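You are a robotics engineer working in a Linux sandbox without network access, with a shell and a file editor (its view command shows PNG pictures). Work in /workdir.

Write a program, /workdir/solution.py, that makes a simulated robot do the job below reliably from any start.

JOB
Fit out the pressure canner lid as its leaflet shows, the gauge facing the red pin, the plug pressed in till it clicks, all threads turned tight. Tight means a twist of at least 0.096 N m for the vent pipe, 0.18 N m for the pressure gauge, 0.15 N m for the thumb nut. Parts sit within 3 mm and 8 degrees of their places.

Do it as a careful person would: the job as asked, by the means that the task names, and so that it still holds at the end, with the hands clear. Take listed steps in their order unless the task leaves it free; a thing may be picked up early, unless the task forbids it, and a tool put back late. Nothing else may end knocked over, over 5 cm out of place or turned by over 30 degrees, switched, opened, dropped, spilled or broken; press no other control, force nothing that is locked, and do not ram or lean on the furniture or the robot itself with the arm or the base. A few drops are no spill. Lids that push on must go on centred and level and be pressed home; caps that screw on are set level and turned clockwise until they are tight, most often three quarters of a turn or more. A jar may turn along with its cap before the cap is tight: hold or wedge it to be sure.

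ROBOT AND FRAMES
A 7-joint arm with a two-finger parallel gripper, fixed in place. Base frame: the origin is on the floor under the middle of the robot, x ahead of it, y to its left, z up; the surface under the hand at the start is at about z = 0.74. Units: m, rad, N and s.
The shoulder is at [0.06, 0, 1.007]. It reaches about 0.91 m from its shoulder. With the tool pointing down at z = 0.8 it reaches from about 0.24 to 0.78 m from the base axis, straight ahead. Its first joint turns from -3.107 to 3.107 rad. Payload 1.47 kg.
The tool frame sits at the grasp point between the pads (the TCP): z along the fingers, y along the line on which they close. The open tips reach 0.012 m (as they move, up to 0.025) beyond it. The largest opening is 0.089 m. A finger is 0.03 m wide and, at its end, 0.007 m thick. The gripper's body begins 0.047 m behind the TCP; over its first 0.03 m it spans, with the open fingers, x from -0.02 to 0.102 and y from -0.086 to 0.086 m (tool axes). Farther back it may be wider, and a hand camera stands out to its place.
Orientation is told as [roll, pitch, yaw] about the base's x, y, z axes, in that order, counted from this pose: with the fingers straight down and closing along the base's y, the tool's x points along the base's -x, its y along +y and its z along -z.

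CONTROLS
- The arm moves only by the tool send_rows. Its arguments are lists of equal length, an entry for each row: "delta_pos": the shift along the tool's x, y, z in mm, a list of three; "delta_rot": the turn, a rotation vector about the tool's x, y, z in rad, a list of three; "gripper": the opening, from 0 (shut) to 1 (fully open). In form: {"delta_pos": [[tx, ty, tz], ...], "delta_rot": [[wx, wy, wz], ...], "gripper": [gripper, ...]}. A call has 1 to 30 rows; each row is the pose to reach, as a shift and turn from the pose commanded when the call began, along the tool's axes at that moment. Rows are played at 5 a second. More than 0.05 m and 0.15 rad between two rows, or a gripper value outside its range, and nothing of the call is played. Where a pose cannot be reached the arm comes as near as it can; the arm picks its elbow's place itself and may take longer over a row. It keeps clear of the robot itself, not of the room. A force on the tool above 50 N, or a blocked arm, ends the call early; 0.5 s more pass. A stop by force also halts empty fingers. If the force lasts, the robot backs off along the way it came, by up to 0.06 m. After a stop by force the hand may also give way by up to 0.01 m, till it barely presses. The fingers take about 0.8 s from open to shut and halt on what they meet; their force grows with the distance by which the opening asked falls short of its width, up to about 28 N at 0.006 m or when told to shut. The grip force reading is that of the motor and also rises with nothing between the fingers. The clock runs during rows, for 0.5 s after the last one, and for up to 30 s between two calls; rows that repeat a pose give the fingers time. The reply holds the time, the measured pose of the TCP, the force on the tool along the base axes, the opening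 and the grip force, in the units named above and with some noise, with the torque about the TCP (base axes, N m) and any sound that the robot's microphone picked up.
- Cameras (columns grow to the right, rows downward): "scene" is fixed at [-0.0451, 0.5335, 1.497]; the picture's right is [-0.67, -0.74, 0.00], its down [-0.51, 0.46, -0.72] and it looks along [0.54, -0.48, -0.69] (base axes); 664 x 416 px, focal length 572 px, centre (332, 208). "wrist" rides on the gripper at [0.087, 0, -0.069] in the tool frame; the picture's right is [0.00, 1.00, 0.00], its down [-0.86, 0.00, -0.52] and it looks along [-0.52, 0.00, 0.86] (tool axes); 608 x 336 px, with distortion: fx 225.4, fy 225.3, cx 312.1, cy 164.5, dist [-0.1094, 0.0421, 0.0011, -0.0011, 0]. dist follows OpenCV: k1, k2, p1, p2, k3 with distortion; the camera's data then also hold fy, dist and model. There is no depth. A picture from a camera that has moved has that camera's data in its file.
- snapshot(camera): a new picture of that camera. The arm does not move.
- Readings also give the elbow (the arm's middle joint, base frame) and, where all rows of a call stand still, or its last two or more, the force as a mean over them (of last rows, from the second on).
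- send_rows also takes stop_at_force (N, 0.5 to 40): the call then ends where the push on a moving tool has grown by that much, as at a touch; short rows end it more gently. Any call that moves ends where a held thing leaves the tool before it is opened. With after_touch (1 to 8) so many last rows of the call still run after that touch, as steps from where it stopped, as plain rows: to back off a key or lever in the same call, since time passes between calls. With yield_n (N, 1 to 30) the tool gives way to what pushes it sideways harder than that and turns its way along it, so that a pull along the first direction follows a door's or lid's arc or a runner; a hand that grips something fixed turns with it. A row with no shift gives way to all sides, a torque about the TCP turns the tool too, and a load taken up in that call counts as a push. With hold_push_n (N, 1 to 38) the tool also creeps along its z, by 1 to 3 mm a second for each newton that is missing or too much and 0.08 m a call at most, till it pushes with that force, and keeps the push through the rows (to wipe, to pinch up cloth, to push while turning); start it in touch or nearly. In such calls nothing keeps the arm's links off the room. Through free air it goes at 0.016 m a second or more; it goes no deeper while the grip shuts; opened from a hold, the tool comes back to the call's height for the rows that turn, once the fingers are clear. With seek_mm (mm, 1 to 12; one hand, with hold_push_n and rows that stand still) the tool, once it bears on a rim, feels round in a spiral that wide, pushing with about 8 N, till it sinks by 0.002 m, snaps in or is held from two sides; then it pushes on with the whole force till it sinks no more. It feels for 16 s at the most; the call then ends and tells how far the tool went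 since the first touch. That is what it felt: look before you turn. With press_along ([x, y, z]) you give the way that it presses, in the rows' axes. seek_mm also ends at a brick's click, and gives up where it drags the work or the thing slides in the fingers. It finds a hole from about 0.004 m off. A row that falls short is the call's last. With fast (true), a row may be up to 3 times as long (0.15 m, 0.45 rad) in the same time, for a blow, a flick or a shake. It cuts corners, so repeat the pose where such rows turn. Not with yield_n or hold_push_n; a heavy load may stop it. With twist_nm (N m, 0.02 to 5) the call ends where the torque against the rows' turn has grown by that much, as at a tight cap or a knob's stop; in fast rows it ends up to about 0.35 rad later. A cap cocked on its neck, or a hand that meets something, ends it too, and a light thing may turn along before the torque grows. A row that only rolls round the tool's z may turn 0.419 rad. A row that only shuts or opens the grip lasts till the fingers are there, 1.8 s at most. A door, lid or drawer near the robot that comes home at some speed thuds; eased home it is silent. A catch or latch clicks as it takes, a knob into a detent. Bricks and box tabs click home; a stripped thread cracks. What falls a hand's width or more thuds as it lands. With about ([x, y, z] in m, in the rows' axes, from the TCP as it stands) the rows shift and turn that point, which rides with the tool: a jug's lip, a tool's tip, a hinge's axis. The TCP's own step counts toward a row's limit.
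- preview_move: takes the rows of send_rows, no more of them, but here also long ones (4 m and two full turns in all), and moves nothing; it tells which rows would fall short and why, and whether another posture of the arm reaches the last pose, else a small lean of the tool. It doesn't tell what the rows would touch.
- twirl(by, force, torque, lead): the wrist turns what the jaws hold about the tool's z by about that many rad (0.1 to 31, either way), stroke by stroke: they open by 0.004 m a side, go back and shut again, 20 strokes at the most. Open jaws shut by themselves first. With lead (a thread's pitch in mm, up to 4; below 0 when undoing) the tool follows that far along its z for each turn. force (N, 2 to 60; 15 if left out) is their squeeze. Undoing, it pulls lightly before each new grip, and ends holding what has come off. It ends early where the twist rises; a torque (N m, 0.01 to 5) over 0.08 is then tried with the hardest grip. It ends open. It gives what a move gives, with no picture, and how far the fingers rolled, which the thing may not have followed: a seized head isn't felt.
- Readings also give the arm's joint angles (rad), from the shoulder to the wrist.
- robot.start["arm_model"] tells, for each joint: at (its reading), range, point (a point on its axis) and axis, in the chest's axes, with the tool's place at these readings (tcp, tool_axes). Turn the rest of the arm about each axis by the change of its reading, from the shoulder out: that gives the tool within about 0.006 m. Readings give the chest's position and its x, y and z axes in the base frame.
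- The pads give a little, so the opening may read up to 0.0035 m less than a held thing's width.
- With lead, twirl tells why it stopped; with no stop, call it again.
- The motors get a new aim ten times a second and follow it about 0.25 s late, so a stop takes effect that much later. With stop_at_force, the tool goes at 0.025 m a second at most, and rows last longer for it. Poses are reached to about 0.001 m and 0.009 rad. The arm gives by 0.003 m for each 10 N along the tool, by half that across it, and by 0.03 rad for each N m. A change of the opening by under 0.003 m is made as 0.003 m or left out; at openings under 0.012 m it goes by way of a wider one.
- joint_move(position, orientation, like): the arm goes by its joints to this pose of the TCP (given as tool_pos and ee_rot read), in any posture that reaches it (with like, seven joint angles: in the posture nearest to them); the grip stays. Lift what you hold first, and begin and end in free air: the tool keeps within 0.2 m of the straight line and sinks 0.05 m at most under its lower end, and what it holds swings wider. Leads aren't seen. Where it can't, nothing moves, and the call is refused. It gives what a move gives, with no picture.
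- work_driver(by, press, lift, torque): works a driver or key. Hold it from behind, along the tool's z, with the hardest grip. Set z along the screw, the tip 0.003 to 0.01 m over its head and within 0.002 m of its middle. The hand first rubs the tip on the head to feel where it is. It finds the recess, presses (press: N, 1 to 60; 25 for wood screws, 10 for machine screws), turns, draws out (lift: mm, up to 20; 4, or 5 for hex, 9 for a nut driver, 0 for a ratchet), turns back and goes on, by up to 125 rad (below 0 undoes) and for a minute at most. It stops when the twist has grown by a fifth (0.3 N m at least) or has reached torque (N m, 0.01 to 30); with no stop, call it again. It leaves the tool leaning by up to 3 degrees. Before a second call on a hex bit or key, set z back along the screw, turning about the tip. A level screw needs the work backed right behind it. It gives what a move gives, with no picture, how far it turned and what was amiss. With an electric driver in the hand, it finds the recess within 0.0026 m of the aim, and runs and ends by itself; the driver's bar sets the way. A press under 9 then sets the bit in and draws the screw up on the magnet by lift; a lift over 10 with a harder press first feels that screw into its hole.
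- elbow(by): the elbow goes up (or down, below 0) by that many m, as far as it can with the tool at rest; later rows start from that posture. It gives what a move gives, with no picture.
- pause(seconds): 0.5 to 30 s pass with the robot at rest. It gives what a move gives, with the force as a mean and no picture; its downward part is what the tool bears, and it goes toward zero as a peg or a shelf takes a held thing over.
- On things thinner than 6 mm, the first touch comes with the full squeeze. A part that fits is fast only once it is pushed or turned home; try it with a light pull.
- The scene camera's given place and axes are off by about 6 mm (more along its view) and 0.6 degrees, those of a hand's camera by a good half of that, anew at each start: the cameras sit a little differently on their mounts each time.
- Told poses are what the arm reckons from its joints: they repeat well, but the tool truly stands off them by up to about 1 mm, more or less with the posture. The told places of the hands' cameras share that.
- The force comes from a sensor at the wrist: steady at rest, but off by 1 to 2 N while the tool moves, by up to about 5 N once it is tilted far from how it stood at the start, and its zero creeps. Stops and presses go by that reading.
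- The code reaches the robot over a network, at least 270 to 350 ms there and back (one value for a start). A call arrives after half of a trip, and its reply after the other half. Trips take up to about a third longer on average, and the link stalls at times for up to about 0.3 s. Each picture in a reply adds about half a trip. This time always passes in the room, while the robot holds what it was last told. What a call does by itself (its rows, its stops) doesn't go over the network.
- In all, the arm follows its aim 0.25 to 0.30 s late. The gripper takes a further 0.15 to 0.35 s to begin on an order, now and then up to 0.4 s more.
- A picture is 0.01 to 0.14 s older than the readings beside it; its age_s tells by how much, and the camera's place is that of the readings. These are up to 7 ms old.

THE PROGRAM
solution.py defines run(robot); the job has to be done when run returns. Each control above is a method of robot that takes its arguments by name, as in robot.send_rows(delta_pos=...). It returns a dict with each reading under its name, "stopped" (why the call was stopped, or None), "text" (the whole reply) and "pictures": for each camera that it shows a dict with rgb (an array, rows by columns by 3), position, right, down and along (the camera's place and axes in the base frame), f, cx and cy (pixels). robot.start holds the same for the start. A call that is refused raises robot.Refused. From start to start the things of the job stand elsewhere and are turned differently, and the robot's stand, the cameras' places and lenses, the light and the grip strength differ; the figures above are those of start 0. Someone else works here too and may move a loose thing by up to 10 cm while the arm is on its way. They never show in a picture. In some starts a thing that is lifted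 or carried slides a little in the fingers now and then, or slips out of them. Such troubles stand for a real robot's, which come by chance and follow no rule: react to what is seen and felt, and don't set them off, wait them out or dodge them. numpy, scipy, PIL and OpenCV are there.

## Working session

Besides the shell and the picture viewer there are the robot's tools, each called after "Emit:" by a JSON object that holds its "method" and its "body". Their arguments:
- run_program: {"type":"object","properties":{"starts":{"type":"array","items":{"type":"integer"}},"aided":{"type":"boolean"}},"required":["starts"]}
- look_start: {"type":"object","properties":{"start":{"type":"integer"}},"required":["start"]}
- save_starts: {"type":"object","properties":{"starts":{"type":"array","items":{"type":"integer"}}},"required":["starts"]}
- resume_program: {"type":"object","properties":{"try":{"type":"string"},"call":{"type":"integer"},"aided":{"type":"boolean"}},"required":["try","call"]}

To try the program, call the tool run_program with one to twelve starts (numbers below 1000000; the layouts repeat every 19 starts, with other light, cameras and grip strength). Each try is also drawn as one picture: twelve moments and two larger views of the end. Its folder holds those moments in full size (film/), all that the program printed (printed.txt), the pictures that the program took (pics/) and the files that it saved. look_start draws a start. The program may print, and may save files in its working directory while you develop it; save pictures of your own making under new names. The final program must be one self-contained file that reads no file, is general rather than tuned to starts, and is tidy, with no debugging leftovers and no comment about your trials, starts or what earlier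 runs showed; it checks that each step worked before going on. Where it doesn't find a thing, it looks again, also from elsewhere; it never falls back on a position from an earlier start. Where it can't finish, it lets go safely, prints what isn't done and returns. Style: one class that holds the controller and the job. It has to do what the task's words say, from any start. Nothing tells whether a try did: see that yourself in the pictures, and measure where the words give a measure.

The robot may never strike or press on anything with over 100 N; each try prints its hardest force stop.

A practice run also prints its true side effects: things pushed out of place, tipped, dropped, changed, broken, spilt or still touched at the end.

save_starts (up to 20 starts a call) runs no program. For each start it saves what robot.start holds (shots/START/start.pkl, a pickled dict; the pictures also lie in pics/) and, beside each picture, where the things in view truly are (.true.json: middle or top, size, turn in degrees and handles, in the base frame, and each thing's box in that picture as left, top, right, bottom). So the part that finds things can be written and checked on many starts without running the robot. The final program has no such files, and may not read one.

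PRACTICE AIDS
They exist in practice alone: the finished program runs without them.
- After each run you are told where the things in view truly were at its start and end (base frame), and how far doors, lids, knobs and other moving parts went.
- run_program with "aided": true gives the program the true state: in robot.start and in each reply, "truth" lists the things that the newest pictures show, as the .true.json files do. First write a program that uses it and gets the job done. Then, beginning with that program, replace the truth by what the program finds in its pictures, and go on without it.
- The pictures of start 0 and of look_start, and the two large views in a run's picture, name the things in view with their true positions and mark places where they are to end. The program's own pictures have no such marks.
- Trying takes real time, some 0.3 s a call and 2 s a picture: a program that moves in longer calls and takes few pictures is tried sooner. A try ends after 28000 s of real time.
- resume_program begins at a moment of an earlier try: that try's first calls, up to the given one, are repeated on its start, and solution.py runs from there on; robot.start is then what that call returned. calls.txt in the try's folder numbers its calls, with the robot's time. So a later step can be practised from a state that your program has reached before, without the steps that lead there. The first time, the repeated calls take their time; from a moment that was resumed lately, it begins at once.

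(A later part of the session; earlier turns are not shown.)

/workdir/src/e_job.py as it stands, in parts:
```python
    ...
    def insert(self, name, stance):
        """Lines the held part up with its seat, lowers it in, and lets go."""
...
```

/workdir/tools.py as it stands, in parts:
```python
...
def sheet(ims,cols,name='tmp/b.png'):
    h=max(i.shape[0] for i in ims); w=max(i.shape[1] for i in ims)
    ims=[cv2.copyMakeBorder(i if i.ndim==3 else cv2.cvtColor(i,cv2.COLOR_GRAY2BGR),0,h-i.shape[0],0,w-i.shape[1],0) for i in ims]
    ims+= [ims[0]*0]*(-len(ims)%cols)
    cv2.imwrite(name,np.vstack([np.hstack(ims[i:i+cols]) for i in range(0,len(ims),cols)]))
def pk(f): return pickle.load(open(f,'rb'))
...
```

```bash
cd /workdir && cat src/c_vision.py src/c2_finding.py
```

```text
# ---------------------------------------------------------------- pictures

# For TABLE ... GREY: the usual log(red / green), log(blue / green) and log brightness against the table, and their spread.
TONES = np.array([[-0.11, -0.16, -0.1], [0.25, -0.33, 0], [0.22, -0.95, -0.1], [0.9, -0.1, -0.2], [0, -0.03, -0.9], [0.01, -0.02, 0.25]], np.float32)
SPREADS = np.array([[0.025, 0.03, 0.4], [0.06, 0.11, 0.5], [0.11, 0.22, 0.5], [0.22, 0.1, 0.5], [0.045, 0.06, 0.33], [0.03, 0.035, 0.38]], np.float32)


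EDGE_SPACING = {"lid": 5, "board": 5, "leaflet": 8}


def tones_of(rgb):
    logs = np.log(cv2.GaussianBlur(rgb.astype(np.float32), (0, 0), 0.9) + 10)
    return np.dstack([logs[..., 0] - logs[..., 1], logs[..., 2] - logs[..., 1], logs.mean(2)])


def colour_cast(rgb):
    """How far the camera shifts the tint of the table, which is the least red of the large things in view."""
    tints = tones_of(rgb)[::2, ::2, :2].reshape(-1, 2)
    middle = np.median(tints[tints[:, 0] < np.percentile(tints[:, 0], 8)], axis=0)
    for _ in range(6):
        middle = np.median(tints[np.linalg.norm(tints - middle, axis=1) < 0.06], axis=0)
    return middle - TONES[TABLE, :2]


def read_view(picture, tint, mount=np.eye(4), hand=()):
    """A picture with its camera, and with each pixel's share of each colour."""
    tones = tones_of(picture["rgb"])
    tones[..., :2] -= tint
    table = (np.linalg.norm(tones[..., :2] - TONES[TABLE, :2], axis=2) < 0.05).astype(np.float32) + 1e-3
    tones[..., 2] -= cv2.blur(table * tones[..., 2], (121, 121)) / cv2.blur(table, (121, 121))
    odds = np.dstack([(1 + (((tones - tone) / spread) ** 2).sum(2) / 5) ** -4 / spread.prod() for tone, spread in zip(TONES, SPREADS)])
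    shares = odds / odds.sum(2, keepdims=True)
    told = shift(*picture["position"])
    told[:3, :3] = np.transpose([picture["right"], picture["down"], picture["along"]])
    return SimpleNamespace(told=told, camera=told @ mount, hand=hand,
                           shares=np.dstack([shares, shares[..., BLACK] + 0.6 * shares[..., GREY]]),
                           rgb=cv2.GaussianBlur(picture["rgb"].astype(np.float32), (0, 0), 0.6),
                           focal=np.array([picture["f"], picture.get("fy", picture["f"])]),
                           centre=np.array([picture["cx"], picture["cy"]]), lens=picture.get("dist", [0] * 5))


def project(view, points):
    """The pixels at which points appear, and which of them are in the picture."""
    local = apply(inverse(view.camera), points)
    depth = np.maximum(local[..., 2], 1e-3)
    x, y = local[..., 0] / depth, local[..., 1] / depth
    (k1, k2, p1, p2, k3), square = view.lens, x * x + y * y
    bend = 1 + square * (k1 + square * (k2 + square * k3))
    pixels = np.stack([x * bend + 2 * p1 * x * y + p2 * (square + 2 * x * x),
                       y * bend + 2 * p2 * x * y + p1 * (square + 2 * y * y)], -1) * view.focal + view.centre
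    inside = (square < 4) & np.all((pixels > 1) & (pixels < np.array(view.rgb.shape[1::-1]) - 2), axis=-1)
    return pixels.astype(np.float32), inside


def sample(image, pixels):
    return cv2.remap(image, pixels, None, cv2.INTER_LINEAR)


def hidden(eye, points, things, hand=()):
    """Which of the points lie behind one of the things, or behind the fingers."""
    depth, ray = cast(hand, eye, points)[0], points.mean(0) - eye
    for name, pose in things.items():
        kind, back = kind_of(name), inverse(pose)
        offset = apply(pose, MIDDLES[kind]) - eye
        if np.linalg.norm(offset - np.clip(offset @ ray / (ray @ ray), 0, 1) * ray) < RADII[kind] + np.ptp(points, axis=0).max():
            depth = np.minimum(depth, cast(SHAPES[kind], apply(back, eye), apply(back, points))[0])
    return depth < 0.995


def nearest(views, point, count):
    """The views that show a point from nearest by."""
    views = [view for view in views
             if project(view, point[None])[1][0] and not hidden(view.camera[:3, 3], point[None], {}, view.hand)[0]]
    return sorted(views, key=lambda view: np.linalg.norm(view.camera[:3, 3] - point))[:count]


def find_edges(view, kind, pose, reach, things=None, creases=False):
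    """Looks across each edge of a shape for that edge in the picture, up to so many pixels away."""
    eye = view.camera[:3, 3]
    points, across, behind, ahead = outline(SHAPES[kind], pose, eye, EDGE_SPACING.get(kind, 1.5) * MM)
    keep = project(view, points)[1] & ((behind != ahead) | creases & (behind != ANY))
    keep &= ~hidden(eye, points, things or {}, view.hand)
    if not keep.any():
        return None
    points, across, behind, ahead = points[keep], across[keep], behind[keep], ahead[keep]
    pixel = np.linalg.norm(points - eye, axis=1) / view.focal[0]
    steps = np.arange(-2 * reach - 4, 2 * reach + 5) / 2
    pixels = project(view, points[:, None] + steps[:, None] * (pixel[:, None] * across)[:, None])[0]
    rgb, shares, rows = sample(view.rgb, pixels), sample(view.shares, pixels), np.arange(len(points))
    slope = np.linalg.norm(rgb[:, 2:] - rgb[:, :-2], axis=2) / (rgb[:, 4:-4].mean((1, 2))[:, None] + 20)

    def agreement(colour, other, span):
        own, foreign = (shares[rows, span, np.minimum(c, GLOSS)] for c in (colour, other))
        return np.where((colour == ANY)[:, None], 1 - 0.8 * foreign, 0.1 + 0.9 * own)

    likely = agreement(behind, ahead, slice(0, -8)) * agreement(ahead, behind, slice(8, None))
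    left, middle, right = slope[:, 2:-4], slope[:, 3:-3], slope[:, 4:-2]
    strength = likely * middle / (middle + 0.08) * (middle >= np.maximum(left, right))
    best = (strength * np.exp(-0.5 * (steps[4:-4] / reach) ** 2)).argmax(1)
    left, middle, right = left[rows, best], middle[rows, best], right[rows, best]
    miss = steps[4 + best] + np.clip(0.25 * (right - left) / np.maximum(2 * middle - left - right, 1e-6), -0.25, 0.25)
    return SimpleNamespace(points=points, across=across, pixel=pixel, miss=miss, strength=strength[rows, best],
                           colours=np.minimum(behind, ahead))


def pull(edges, centre):
    """By how many pixels a shift, and a turn about the centre, move each edge across itself."""
    return np.hstack([edges.across, np.cross(edges.points - centre, edges.across)]) / edges.pixel[:, None]


def best_step(slopes, found, reach, leeway, strayed=0.0):
    """The robust least-squares step that brings edges to where they were found, without straying far."""
    miss, strength = (np.concatenate([getattr(edges, key) for edges in found]) for key in ("miss", "strength"))
    step = np.zeros(len(leeway))
    for scale in (reach, reach / 2, reach / 4, reach / 4):
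        weights = strength ** 2 / (1 + ((miss - slopes @ step) / (scale + 0.1)) ** 2)
        step = np.linalg.solve(slopes.T * weights @ slopes + np.diag(leeway ** -2.0), slopes.T * weights @ miss - strayed / leeway ** 2)
    return step


def nudged(pose, step, centre):
    return shift(*centre + step[:3]) @ turn(*step[3:]) @ shift(*-centre) @ pose


FLAT, LEVEL, FREE = np.eye(6)[[0, 1, 5]], np.eye(6)[[0, 1, 2, 5]], np.eye(6)


def fit(views, kind, pose, freedom, reaches=(5, 4, 3, 2, 2), leeway=(3 * MM, 0.1), **options):
    """Moves a shape onto its edges in the views; returns its pose and how well its edges are then matched (0 to 1)."""
    leeway, strayed = np.abs(freedom) @ np.repeat(leeway, 3), np.zeros(len(freedom))
    for reach in reaches:
        centre = apply(pose, MIDDLES[kind])
        found = [edges for edges in (find_edges(view, kind, pose, reach, **options) for view in views) if edges]
        if not found:
            return pose, 0.0
        slopes = np.vstack([pull(edges, centre) for edges in found]) @ freedom.T
        step = best_step(slopes, found, reach, leeway, strayed)
        pose, strayed = nudged(pose, step @ freedom, centre), strayed + step
    miss, strength = (np.concatenate([getattr(edges, key) for edges in found]) for key in ("miss", "strength"))
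    return pose, float(np.mean(strength * np.exp(-0.5 * ((miss - slopes @ step) / 0.8) ** 2)))


def calibrate(views, lid, reaches=(12, 10, 8, 6, 4, 3, 2, 2, 2)):
    """Finds how the camera truly sits on the hand, as that which makes all views of the lid agree."""
    mount = np.eye(4)
    for reach in reaches:
        found, slopes = [], []
        for view in views:
            edges = find_edges(view, "lid", lid, reach)
            if edges:
                axes = np.kron(np.eye(2), view.camera[:3, :3])
                found.append(edges)
                slopes.append(np.hstack([pull(edges, lid[:3, 3]) @ FLAT.T, -pull(edges, view.camera[:3, 3]) @ axes]))
        step = best_step(np.vstack(slopes), found, reach, np.array([5 * MM, 5 * MM, 0.1] + [4 * MM] * 3 + [0.015] * 3))
        lid, mount = nudged(lid, step[:3] @ FLAT, lid[:3, 3]), mount @ shift(*step[3:6]) @ turn(*step[6:])
        for view in views:
            view.camera = view.told @ mount
    return mount, lid


# ---------------------------------------------------------------- finding things

VOXEL = 3 * MM


def spot_lid(view):
    """The middle of the large grey disc that the table surrounds, and how plainly it shows (0 to 1)."""
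    x, y = np.meshgrid(*[np.arange(-1, 1, 0.004)] * 2)
    plane = np.dstack([x, y, np.full_like(x, TABLE_TOP + 0.015)])
    pixels, inside = project(view, plane)
    shares = sample(view.shares, pixels) * inside[..., None]
    radius = 0.004 * np.hypot(*np.mgrid[-42:43, -42:43])
    disc, surround = radius < 0.125, (radius > 0.135) & (radius < 0.165)
    score = (cv2.filter2D(shares[..., GREY] + shares[..., BLACK], -1, disc / disc.sum())
             * cv2.filter2D(shares[..., TABLE], -1, surround / surround.sum()))
    return plane.reshape(-1, 3)[score.argmax()] - 0.015 * UP, score.max()


def orient_lid(view, middle):
    """The lid's pose near this middle at which its three bores and its brass stud show best."""
    offsets = np.mgrid[-12:13:2, -12:13:2, :1].reshape(3, -1).T * MM
    marks = np.array([[*PLUG_AT, 46], [*VENT_AT, 46], [*LOCK_AT, 46], [*GAUGE_AT, 53]]) * MM
    poses = [shift(*middle) @ turn(z=yaw) for yaw in np.radians(np.arange(0, 360, 2))]
    shares = cv2.GaussianBlur(view.shares, (0, 0), 1.5)
    scores = []
    for pose in poses:
        seen = sample(shares, project(view, apply(pose, marks) + offsets[:, None])[0])
        scores.append((1 - seen[:, :3, GREY]).sum(1) + 2 * seen[:, 3, BRASS])
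    yaw, offset = np.unravel_index(np.argmax(scores), np.shape(scores))
    return shift(*offsets[offset]) @ poses[yaw]


def covered(view, solids, pose=np.eye(4)):
    """The pixels of a view that these solids fill."""
    height, width = view.rgb.shape[:2]
    pixels = np.mgrid[1.5:height:4, 1.5:width:4][::-1].reshape(2, -1).T
    rays = cv2.undistortPoints(((pixels - view.centre) / view.focal)[:, None], np.eye(3), np.array(view.lens, float))[:, 0]
    camera = inverse(pose) @ view.camera
    depth = cast(solids, camera[:3, 3], apply(camera, np.c_[rays, np.ones(len(rays))]))[0]
    return cv2.resize(np.isfinite(depth).reshape(height // 4, -1).astype(np.float32), (width, height)) > 0.1


def fuse(views, frame, low, high, lid):
    """Divides a box into voxels, each with the mean colour shares that the views show for it."""
    counts = np.ceil((np.array(high) - low) / VOXEL).astype(int)
    points = apply(frame, low + VOXEL * np.indices(counts).transpose(1, 2, 3, 0)).astype(np.float32)
    total, weights = np.zeros((*counts, ANY), np.float32), np.full(counts, 4, np.float32)
    for view in views:
        shares, on_lid = view.shares.copy(), covered(view, SHAPES["lid"][:3], lid)
        shares[on_lid, TABLE] += shares[on_lid, GREY]
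        shares[on_lid, GREY], shares[on_lid, GLOSS] = 0, shares[on_lid, BLACK]
        shares[covered(view, view.hand)] = 0
        pixels, inside = project(view, points.reshape(counts[0], -1, 3))
        seen = sample(shares, pixels).reshape(total.shape)
        weight = inside.reshape(counts) / ((points - view.camera[:3, 3].astype(np.float32)) ** 2).sum(3)
        total += seen * weight[..., None]
        weights += seen[..., :GLOSS].sum(3) * weight
    shares = total / weights[..., None]
    return SimpleNamespace(frame=frame, points=points, shares=shares)


def table_outline(volume):
    """The convex outline of the table's top, as far as the voxels hold it."""
    top = minimum_filter(volume.shares[:, :, 0, TABLE], 3) > 0.6
    return cv2.convexHull(volume.points[top, 0, :2])[:, 0]


def inset(table, points):
    """How far inside the table's outline the points lie."""
    inward = unit(np.roll(table, -1, 0) - table)[:, ::-1] * [-1, 1]
    return (points[..., :2] @ inward.T - (table * inward).sum(1)).min(-1)


def stencil(kind, attitude):
    """Voxels on the top of a shape, which should show its colours, and voxels around it, which should not."""
    surface = apply(attitude, SKINS[kind])
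    reach = int(np.abs(surface[:, :2]).max() / VOXEL) + 4
    cells = np.mgrid[-reach:reach + 1, -reach:reach + 1, :1].reshape(3, -1).T
    back = inverse(attitude)
    depth, colours = cast(SHAPES[kind], apply(back, 10 * UP), apply(back, cells * VOXEL), back[:3, 2])
    cells[:, 2] = np.round(10 * (1 - np.minimum(depth, 1.1)) / VOXEL - 0.3)
    own = colours != ANY
    distance, source = distance_transform_edt(~own.reshape(2 * reach + 1, -1), return_indices=True)
    source, around = np.ravel_multi_index(source, distance.shape).ravel(), (distance.ravel() > 1) & (distance.ravel() < 3.1)
    cells[:, 2], colours = cells[source, 2], colours[source]
    weights = np.zeros(len(cells))
    for colour in np.unique(colours):
        inner, outer = own & (colours == colour), around & (colours == colour)
        weights += (inner / inner.sum() - outer / max(outer.sum(), 1)) * np.sqrt(inner.sum())
    picks = np.flatnonzero(weights)
    picks = picks[::len(picks) // 250 + 1]
    return cells[picks], colours[picks], weights[picks] / weights[picks].clip(0).sum()


def attitudes(kind):
    """The ways in which a shape may rest, at all turns about the vertical that look different."""
    for tilt, roll, yaws in RESTING[kind]:
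        for yaw in yaws:
            yield turn(z=np.radians(yaw)) @ turn(y=np.radians(tilt)) @ turn(z=np.radians(roll))


ONCE, HALF, ROUND = [0], range(0, 180, 15), range(0, 360, 20)
RESTING = {
    "board": [(0, 0, range(0, 180, 5))],
    "rest": [(0, 0, range(0, 180, 15))],
    "handle": [(0, 0, HALF), (180, 0, HALF), (90, 0, ROUND), (35, 90, ROUND)],
    "nut": [(0, 0, ONCE), (180, 0, ONCE), (90, 0, ROUND[::2])],
    "plug": [(0, 0, ONCE), (180, 0, ONCE), (90, 0, ROUND[::2]), (57, 0, ROUND[::2])],
    "pin": [(0, 0, ONCE), (180, 0, ONCE), (90, 0, ROUND[::2]), (70, 0, ROUND[::2])],
    "vent pipe": [(0, 0, ONCE), (90, 0, ROUND), (63, 0, ROUND), (107, 0, ROUND)],
    "regulator": [(0, 0, ONCE), (180, 0, ONCE), (104, 0, ROUND)],
    "ring": [(0, 0, ONCE)],
    "washer": [(0, 0, ONCE)],
    "gauge": [(0, 0, ROUND), (90, 0, ROUND), (90, 180, ROUND), (70, 0, ROUND), (110, 0, ROUND)],
}
STENCILS = {kind: [(attitude, *stencil(kind, attitude)) for attitude in attitudes(kind)] for kind in RESTING}


def guesses(volume, kind, things, table):
    """Poses at which a shape rests on something and matches the colours of the voxels, best first."""
    floors, on_table = floors_of(volume, things), inset(table, volume.points[:, :, :1]) > -0.012
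    counts, found = np.array(volume.points.shape[:3]), []
    strides = ANY * np.array([counts[1] * counts[2], counts[2], 1])
    shares, showing = volume.shares.reshape(-1), {}
    for attitude, cells, colours, weights in STENCILS[kind]:
        anchor = np.argmin(np.abs(cells[:, :2]).sum(1) + 1000 * (weights < weights.max()))
        if colours[anchor] not in showing:
            showing[colours[anchor]] = np.argwhere((volume.shares[..., colours[anchor]] > 0.4) & on_table)
        spots = showing[colours[anchor]] - cells[anchor]
        spots = spots[np.all((spots[:, :2] >= 0) & (spots[:, :2] < counts[:2]), axis=1)]
        points = volume.points[0, 0, 0] + VOXEL * spots @ volume.frame[:3, :3].T
        bottom = points[:, 2] + apply(attitude, SKINS[kind])[:, 2].min()
        resting = (bottom > floors[0][spots[:, 0], spots[:, 1]] - VOXEL) & (bottom < floors[1][spots[:, 0], spots[:, 1]] + VOXEL)
        spots, points = spots[resting], points[resting]
        scores = shares.take((spots @ strides)[:, None] + (cells @ strides + colours), mode="clip") @ weights
        for _ in range(3):
            if len(scores):
                best = scores.argmax()
                pose = volume.frame @ attitude
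                pose[:3, 3] = points[best]
                found.append((scores[best], pose))
                apart = np.linalg.norm(points - points[best], axis=1) > 0.015
                scores, points = scores[apart], points[apart]
    return sorted(found, key=lambda guess: -guess[0])


def gap_to(points, things):
    """How far the points stay from the table and from these things; below zero where they are inside."""
    gaps = [points[:, 2].min() - TABLE_TOP]
    points = np.vstack([points, (points[::4] + points.mean(0)) / 2])
    for name, pose in things.items():
        local = apply(inverse(pose), points)
        if np.linalg.norm(local - MIDDLES[kind_of(name)], axis=1).min() > RADII[kind_of(name)] + 0.01:
            continue
        gaps += [(body.normals @ local.T - body.offsets[:, None]).max(0).min() for body in SHAPES[kind_of(name)] if body.colour != ANY]
    return min(gaps)


def floors_of(volume, things):
    """The lowest and the highest ground near each column of voxels."""
    feet = volume.points[:, :, 0].reshape(-1, 3) * [1, 1, 0]
    height = np.full(len(feet), TABLE_TOP)
    for name in set(things) & {"lid", "board", "rest"}:
        back = inverse(things[name])
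        depth = cast(SHAPES[name][:3], apply(back, feet.mean(0) + 100 * UP), apply(back, feet + TABLE_TOP * UP))[0]
        height = np.maximum(height, TABLE_TOP + 100 * (1 - depth))
    height = height.reshape(volume.points.shape[:2])
    return minimum_filter(height, 15), maximum_filter(height, 15)


def settle(views, kind, pose, things):
    """Fits a shape near a guessed pose, level or leaning; the match counts less if it then floats or sinks in."""
    level = fit(views, kind, pose, LEVEL, (8, 6, 4, 3, 2), things=things)
    leaning = fit(views, kind, level[0], FREE, (5, 4, 3, 2, 2), things=things)
    options = []
    for pose, match in (level, (leaning[0], 0.9 * leaning[1])):
        afloat = max(abs(gap_to(apply(pose, SKINS[kind]), things)) - 2 * MM, 0)
        options.append((pose, match * np.exp(-(afloat / (3 * MM)) ** 2)))
    return max(options, key=lambda option: option[1])


def locate(views, volume, kind, things, table, tries=7):
    """Where a shape rests among the things already known, and how well that matches the views (0 to 1)."""
    best, tried = (None, 0.0), []
    for likeness, pose in guesses(volume, kind, things, table):
        middle = apply(pose, MIDDLES[kind])
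        if len(tried) == tries or likeness < 0.15:
            break
        if sum(np.linalg.norm(middle - other) < 0.03 for other in tried) > 4 or gap_to(apply(pose, SKINS[kind]), things) < -5 * MM:
            continue
        tried.append(middle)
        pose, match = settle(nearest(views, middle, 4), kind, pose, things)
        best = max(best, (pose, match * np.sqrt(likeness)), key=lambda option: option[1])
    return best
```

```bash
cd /workdir && cat devlog.py truthpose.py dv.py tools.py; ls runs/017_start110 | head -80
```

```text
import pickle, time
def _fmt(a): return ' '.join('%.1f'%x for x in np.ravel(a))
class Spy:
    def __init__(s,r): s.r=r; s.start=r.start; s.Refused=r.Refused; s.calls=0; s.last=None
    def __getattr__(s,k):
        f=getattr(s.r,k)
        def g(**kw):
            s.calls+=1
            try: x=f(**kw)
            except s.Refused as e: print(f'   [{s.calls}] REFUSED',k,str(e)[:150]); raise
            s.last=x
            if x.get('stopped') or x.get('heard') or k=='twirl' or 'hold_push_n' in kw or 'twist_nm' in kw:
                print(f'   [{s.calls}] t={x["time"]:.0f}',k,'z %.1f'%(x['tool_pos'][2]*1000-740),'w %.1f'%(x['grip_width']*1000),'F',_fmt(x['wrist_force']),'M',x['moment'],'|',x.get('stopped'),'|',x.get('heard'),x.get('fingers rolled'), x['text'][-160:].replace('\n',' / ') if k=='twirl' else '')
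            return x
        return g
class Dev(CannerFitter):
    n=0; tag=''; T={}; bias=np.zeros(3)
    def log(s,*a): print(f'[{s.robot.calls} t={s.reading["time"]:.0f} p{s.n}]',*a)
    def picture(s):
        v=super().picture(); r=s.robot.last; s.T={}
        for t in r.get('truth',[]):
            if t['name'] in NAMES: s.T.setdefault(NAMES[t['name']],[]).append(true_pose(t))
        pickle.dump(dict(pic=dict(r['pictures']['wrist']),truth=r.get('truth',[]),tool=s.tool,width=s.reading['grip_width'],joints=s.joints,poses=dict(s.poses),mount=s.mount,tint=s.tint,table=s.table,held=s.held and (s.held.name,s.held.pose),call=s.robot.calls,done=list(s.done),clutter=s.clutter),open(f'v_{s.n:03d}_{s.tag}.pkl','wb')); s.n+=1
        s.known=getattr(s,'known',{}); s.known.update(s.T)
        return v
    def err(s,name,pose=None,T=None):
        k=kind_of(name); pose=s.poses.get(name) if pose is None else pose; T=T or s.T
        if pose is None: return 'UNKNOWN'
        q=inverse(s.poses['lid'])@pose; out='at '+_fmt(apply(q,MIDDLES[k])/MM)+' tilt %.0f'%np.degrees(np.arccos(np.clip(pose[2,2],-1,1)))
        if k not in T: return out
        r=min(T[k],key=lambda r:np.linalg.norm(r[:3,3]-pose[:3,3])); e=(apply(pose,MIDDLES[k])-apply(r,MIDDLES[k]))/MM; a=np.degrees(np.arccos(np.clip(pose[:3,2]@r[:3,2],-1,1)))
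        return out+f' err {_fmt(e)} {a:.0f}deg'+(' ******' if np.linalg.norm(e)>3.5 or a>10 and k not in('ring','washer') else '')
    def survey(s):
        s.tag='survey'; t0=time.time(); super().survey()
        s.log('survey %.0fs'%(time.time()-t0),'mount',_fmt(s.mount[:3,3]/MM),'clutter',len(s.clutter))
        for n in ['lid','leaflet']+FINDING_ORDER:
            e=s.err(n,T=s.known)
            if '**' in e or 'UNK' in e: print('    ',n,e)
    def search(s,name,views,middle,radius):
        r=super().search(name,views,middle,radius); s.log('search',name,radius,len(views),'match %.2f'%LAST['locate'],s.err(name) if r else 'NOT FOUND'); return r
    def plan(s,name,targets):
        t0=time.time(); p=super().plan(name,targets)
        tl=lambda T:np.degrees(np.arctan2(T[2,0],-T[2,2]))
        s.log('plan',name,len(targets),'%.1fs'%(time.time()-t0),p and f'cost {p.cost:.2f} way {p.grasp.way} at {_fmt(apply(inverse(p.grasp.tool),p.grasp.centre)/MM-[0,0,tip_depth(p.grasp.width)/MM])} pick {tl(p.pick.tool):.0f} c{p.pick.cost:.2f} place {tl(p.place.tool):.0f} c{p.place.cost:.2f} q {_fmt(p.place.joints)}'); return p
    def pick(s,name,plan,*a):
        s.tag='pick_'+name.replace(' ','_'); super().pick(name,plan,*a); s.log('picked',name,'width %.1f'%(s.held.width/MM),'match %.2f'%LAST['fit'])
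    def check_hold(s,view):
        b=s.held.pose; m=super().check_hold(view); k=kind_of(s.held.name)
        s.log('hold',s.held.name,'match %.2f'%m,'shift',_fmt((apply(s.held.pose,MIDDLES[k])-apply(b,MIDDLES[k]))/MM),'rot',_fmt(np.degrees(rotation_vector(s.held.pose@inverse(b)))),s.err(s.held.name,s.tool@s.held.pose)); return m
    def follow_lid(s,views):
        b=s.poses['lid']; m=super().follow_lid(views); d=inverse(b)@s.poses['lid']
        if np.linalg.norm(d[:3,3])>0.7*MM or m<0.3 or abs(bearing(d[:3,0]))>0.01: s.log('   lid',len(views),'match %.2f'%m,_fmt(d[:3,3]/MM),'%.2f'%np.degrees(bearing(d[:3,0])))
        return m
    def lower(s,goal,**kw):
        r=super().lower(goal,**kw)
        if s.held: s.log('   lowered: part at',_fmt((inverse(s.poses['lid'])@s.tool@s.held.pose)[:3,3]/MM),'F',_fmt(s.reading['wrist_force']))
        elif r>0.7*MM: s.log('   lowered short by %.1f'%(r/MM))
        return r
    def insert(s,name,stance): s.tag='hover_'+name.replace(' ','_'); return super().insert(name,stance)
    def sight(s,name): s.tag='sight_'+name.replace(' ','_'); return super().sight(name)
    def inspect(s,name):
        s.tag='inspect_'+name.replace(' ','_'); h=super().inspect(name); s.log('inspect',name,h if h is None else '%.1f'%(h/MM),'best %.2f'%max(LAST['fits'][-int((SEATS[name].entry+3*MM-SEATS[name].home)/0.004+1):]),s.err(name),'yaw %.1f'%np.degrees(bearing((inverse(s.poses['lid'])@s.poses[name])[:3,0]))); return h
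LAST={'fits':[]}
_locate,_fit=locate,fit
def locate(*a,**k):
    r=_locate(*a,**k); LAST['locate']=r[1]; return r
def fit(*a,**k):
    r=_fit(*a,**k); LAST['fit']=r[1]
    if a[1]!='lid': LAST['fits']=LAST['fits'][-30:]+[r[1]]
    return r
def run(robot):
    Dev(Spy(robot)).run()
NAMES={'lid handle':'handle','lock pin':'pin','regulator weight':'regulator','weight ring':'ring','gauge washer':'washer','thumb nut':'nut','safety plug':'plug','vent pipe':'vent pipe','pressure gauge':'gauge','fittings board':'board','pressure canner lid':'lid','washer rest':'rest','canner lid leaflet':'leaflet'}
def true_pose(t):
    k=NAMES[t['name']]; c=t['centre']; yaw=np.radians(t['yaw']); tilt=np.radians(t['tilt'])
    if k=='leaflet': return shift(c[0],c[1],0.74)@turn(z=yaw+np.pi/2)@shift(x=-0.072)
    h={'handle':32,'pin':22,'regulator':40,'ring':9,'washer':3,'nut':13,'plug':19,'vent pipe':42,'gauge':69,'board':27,'lid':72,'rest':15}[k]*MM
    P=shift(*c)@turn(z=yaw)@turn(x=tilt)@turn(z={'vent pipe':np.pi/6,'handle':np.pi/2,'lid':np.pi/2,'board':np.pi/2,'gauge':-np.pi/2,'rest':np.pi/2}.get(k,0))@shift(z=-h/2)
    if t['tilt'] in (0,180) and abs(t['foot_top_z'][0]-0.74)<1e-4: P[2,3]=0.74+(h if t['tilt'] else 0)
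    return P
def true_poses(truth,P):
    for t in truth:
        if t['name'] not in NAMES: continue
        k=NAMES[t['name']]; p=true_pose(t)
        if k=='ring':
            near=[n for n in ('first ring','second ring') if n in P and np.linalg.norm(P[n][:3,3]-p[:3,3])<0.005]
            free=[n for n in ('first ring','second ring') if n not in P]
            if not near+free: continue
            k=(near+free)[0]
        P[k]=p
    return P
from tools import *
import time,sys,os
from scipy.optimize import least_squares
for f in ('src/a_geometry','src/b_arm','src/c_vision','src/c2_finding','src/c3_grasps','src/d_motion','truthpose'):
    if os.path.exists(f+'.py'): exec(open(f+'.py').read())
np.set_printoptions(suppress=True,linewidth=200,precision=3)
def rundir(s): return glob.glob(f'runs/01[456]_start{s}')[0]
def getview(f,tint,mount=np.eye(4)):
    v=pk(f) if isinstance(f,str) else f
    w=read_view(v['pic'],tint,mount,finger_solids(v['tool'],v['width'])); w.raw=v; return w
def files(s,pat='*'): return [f for f in sorted(glob.glob(rundir(s)+f'/v_???_{pat}.pkl')) if 'wall' not in f and not f.endswith('first.pkl')]
def tint_of(s): return colour_cast(pk(files(s,'lid')[0])['pic']['rgb'])
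def mount_of(c): return shift(*c[3:6]/1000)@turn(*c[:3]/100)
def show(view,items,c,half=0.03,n=330,gain=1.2,creases=False):
    c=np.array(c,float); eye=view.camera[:3,3]; a=unit(c-eye); r=unit(np.cross(a,UP)); d=np.cross(a,r); D=np.linalg.norm(c-eye)
    g=(np.arange(n)-(n-1)/2)/n*2*half
    im=cv2.remap(np.ascontiguousarray(view.raw['pic']['rgb'][...,::-1]),project(view,c+g[None,:,None]*r+g[:,None,None]*d)[0],None,cv2.INTER_CUBIC)
    im=(255*(im/255.)**(1/gain)).astype(np.uint8)
    for kind,pose in items:
        P,A,b,h=outline(SHAPES[kind],pose,eye,half/14); Q=P[(b!=h)|creases]-eye; Q=Q*D/(Q@a)[:,None]
        for x,y in zip(Q@r/2/half*n+(n-1)/2,Q@d/2/half*n+(n-1)/2): cv2.circle(im,(int(x*16),int(y*16)),14,(255,0,255),-1,cv2.LINE_AA,4)
    return im
def setup(s):
    m,L=pk('tmp/cals2.pkl')[s]; return m,L,tint_of(s)
def closeups(s,name,m,tint):
    V=[getview(f,tint,m) for f in files(s,name.replace(' ','_'))]
    P={}
    for f in files(s): 
        if name.endswith('ring'): true_poses(pk(f)['truth'],P)
    for v in V: true_poses(v.raw['truth'],P)
    return V,P
PARTS=['handle','nut','plug','pin','vent pipe','regulator','first ring','second ring','washer','gauge']
DEBUG=False
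import pickle, json, numpy as np, cv2
def load(s):
    d=pickle.load(open(f'shots/{s}/start.pkl','rb'))
    t=json.load(open(f'shots/{s}/pics/000_scene.true.json'))['things']
    return d,t
import glob
def proj(pic,P):
    P=np.atleast_2d(P)-pic['position']; z=P@pic['along']; x=P@pic['right']/z; y=P@pic['down']/z
    if 'dist' in pic:
        k1,k2,p1,p2,k3=pic['dist']; r2=x*x+y*y; f=1+k1*r2+k2*r2*r2
        x,y=x*f+2*p1*x*y+p2*(r2+2*x*x), y*f+p1*(r2+2*y*y)+2*p2*x*y
    return np.c_[pic['cx']+pic['f']*x,pic['cy']+pic.get('fy',pic['f'])*y]
def virt(pic,c,half=0.04,n=440,up=(0,0,1),grid=True,gain=1.0):
    """perspective view aimed at c, with a 5 mm tick scale at c's depth"""
    c=np.array(c,float); a=c-pic['position']; a/=np.linalg.norm(a); r=np.cross(a,up); r/=np.linalg.norm(r); d=np.cross(a,r)
    g=(np.arange(n)-(n-1)/2)/n*2*half
    P=c+g[None,:,None]*r+g[:,None,None]*d
    uv=proj(pic,P.reshape(-1,3)).reshape(n,n,2).astype(np.float32)
    im=cv2.remap(np.ascontiguousarray(pic['rgb'][...,::-1]),uv[...,0],uv[...,1],cv2.INTER_CUBIC)
    if gain!=1: im=(255*(im/255.)**(1/gain)).astype(np.uint8)
    if grid:
        for k in np.arange(-0.1,0.1,0.005):
            i=int(round(k/2/half*n+(n-1)/2)); L=10 if round(k*1000)%10==0 else 5
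            cv2.line(im,(i,0),(i,L),(255,255,0)); cv2.line(im,(0,i),(L,i),(255,255,0))
        cv2.putText(im,'el %.0f d %.0f'%(np.degrees(np.arcsin(-a[2])),1000*np.linalg.norm(c-pic['position'])),(15,n-8),0,0.5,(255,255,0))
    return im
def sheet(ims,cols,name='tmp/b.png'):
    h=max(i.shape[0] for i in ims); w=max(i.shape[1] for i in ims)
    ims=[cv2.copyMakeBorder(i if i.ndim==3 else cv2.cvtColor(i,cv2.COLOR_GRAY2BGR),0,h-i.shape[0],0,w-i.shape[1],0) for i in ims]
    ims+= [ims[0]*0]*(-len(ims)%cols)
    cv2.imwrite(name,np.vstack([np.hstack(ims[i:i+cols]) for i in range(0,len(ims),cols)]))
def pk(f): return pickle.load(open(f,'rb'))
def alltruth(s):
    T={}
    for c in ('scene','wrist'):
        for x in json.load(open(f'shots/{s}/pics/000_{c}.true.json'))['things']:
            L=T.setdefault(x['name'],[])
            if not any(y['centre']==x['centre'] for y in L): L.append(x)
    return T
calls.txt
film
film.png
pics
printed.txt
solution.py
v_000_survey.pkl
v_001_survey.pkl
v_002_survey.pkl
v_003_survey.pkl
v_004_survey.pkl
v_005_survey.pkl
v_006_survey.pkl
v_007_survey.pkl
v_008_survey.pkl
v_009_survey.pkl
v_010_survey.pkl
v_011_survey.pkl
v_012_sight_handle.pkl
v_013_sight_handle.pkl
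v_014_pick_handle.pkl
v_015_hover_handle.pkl
v_016_inspect_handle.pkl
v_017_inspect_handle.pkl
v_018_sight_nut.pkl
v_019_sight_nut.pkl
v_020_pick_nut.pkl
v_021_hover_nut.pkl
v_022_inspect_nut.pkl
v_023_inspect_nut.pkl
v_024_inspect_nut.pkl
v_025_inspect_nut.pkl
v_026_inspect_nut.pkl
v_027_sight_plug.pkl
v_028_sight_plug.pkl
v_029_pick_plug.pkl
v_030_hover_plug.pkl
v_031_inspect_plug.pkl
v_032_inspect_plug.pkl
v_033_sight_plug.pkl
v_034_sight_plug.pkl
v_035_sight_plug.pkl
v_036_sight_plug.pkl
v_037_sight_plug.pkl
v_038_sight_plug.pkl
v_039_sight_plug.pkl
v_040_sight_plug.pkl
v_041_sight_plug.pkl
v_042_sight_plug.pkl
v_043_sight_plug.pkl
v_044_sight_plug.pkl
v_045_sight_plug.pkl
v_046_sight_plug.pkl
v_047_sight_plug.pkl
v_048_sight_plug.pkl
v_049_sight_plug.pkl
v_050_pick_plug.pkl
v_051_sight_plug.pkl
v_052_sight_plug.pkl
v_053_sight_plug.pkl
v_054_sight_plug.pkl
v_055_sight_plug.pkl
v_056_sight_plug.pkl
v_057_sight_plug.pkl
v_058_sight_plug.pkl
v_059_sight_plug.pkl
v_060_sight_plug.pkl
v_061_sight_plug.pkl
v_062_sight_plug.pkl
v_063_sight_plug.pkl
v_064_sight_plug.pkl
```

```bash
cd /workdir && sed -n 135,160p runs/017_start110/calls.txt; ls runs/017_start110/film; ls runs/017_start110/pics | head; ls runs; cat > tmp/s1.py <<'E'
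import sys; sys.path.insert(0,'.')
from tools import *
ims=[]
for f in ['v_029_pick_plug','v_030_hover_plug','v_031_inspect_plug','v_032_inspect_plug']:
    v=pk(f'runs/017_start110/{f}.pkl'); ims.append(v['pic']['rgb'][...,::-1].copy())
    print(f,[ (t['centre'],t['tilt']) for t in v['truth'] if 'plug' in t['name']])
sheet(ims,2)
E
python3 tmp/s1.py
```

```text
135 400.1 s send_rows
136 402.2 s send_rows
137 404.3 s send_rows
138 406.0 s send_rows
139 407.8 s send_rows
140 410.0 s joint_move
141 411.6 s send_rows
142 412.0 s snapshot
143 413.8 s send_rows
144 415.1 s send_rows
145 417.5 s send_rows
146 419.4 s send_rows
147 421.1 s send_rows
148 422.4 s joint_move
149 423.8 s send_rows
150 426.1 s send_rows
151 426.5 s snapshot
152 430.4 s joint_move
153 431.7 s send_rows
154 432.1 s snapshot
155 433.7 s joint_move
156 435.0 s send_rows
157 435.4 s snapshot
158 439.3 s joint_move
159 440.6 s send_rows
160 441.0 s snapshot
00_0s.png
01_27s.png
02_49s.png
03_83s.png
04_106s.png
05_136s.png
06_171s.png
07_261s.png
08_376s.png
09_441s.png
10_545s.png
11_652s.png
000_scene.json
000_scene.png
000_wrist.json
000_wrist.png
003_wrist.json
003_wrist.png
007_wrist.json
007_wrist.png
011_wrist.json
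011_wrist.png
002_start5
003_start0
004_start0
005_start0
006_start0
007_start0
008_start0
009_start0
010_start11
011_start11
011_start7
012_start5
013_start9
014_start100
014_start101
015_start102
015_start103
015_start104
015_start105
015_start106
015_start107
015_start108
015_start109
015_start110
016_start111
016_start112
016_start113
016_start114
016_start115
016_start116
016_start117
016_start118
017_start110
v_029_pick_plug [([0.632, -0.24, 0.749], 0)]
v_030_hover_plug [([0.448, 0.075, 0.809], 1)]
v_031_inspect_plug [([0.642, 0.074, 0.752], 124)]
v_032_inspect_plug [([0.642, 0.074, 0.752], 124)]
```

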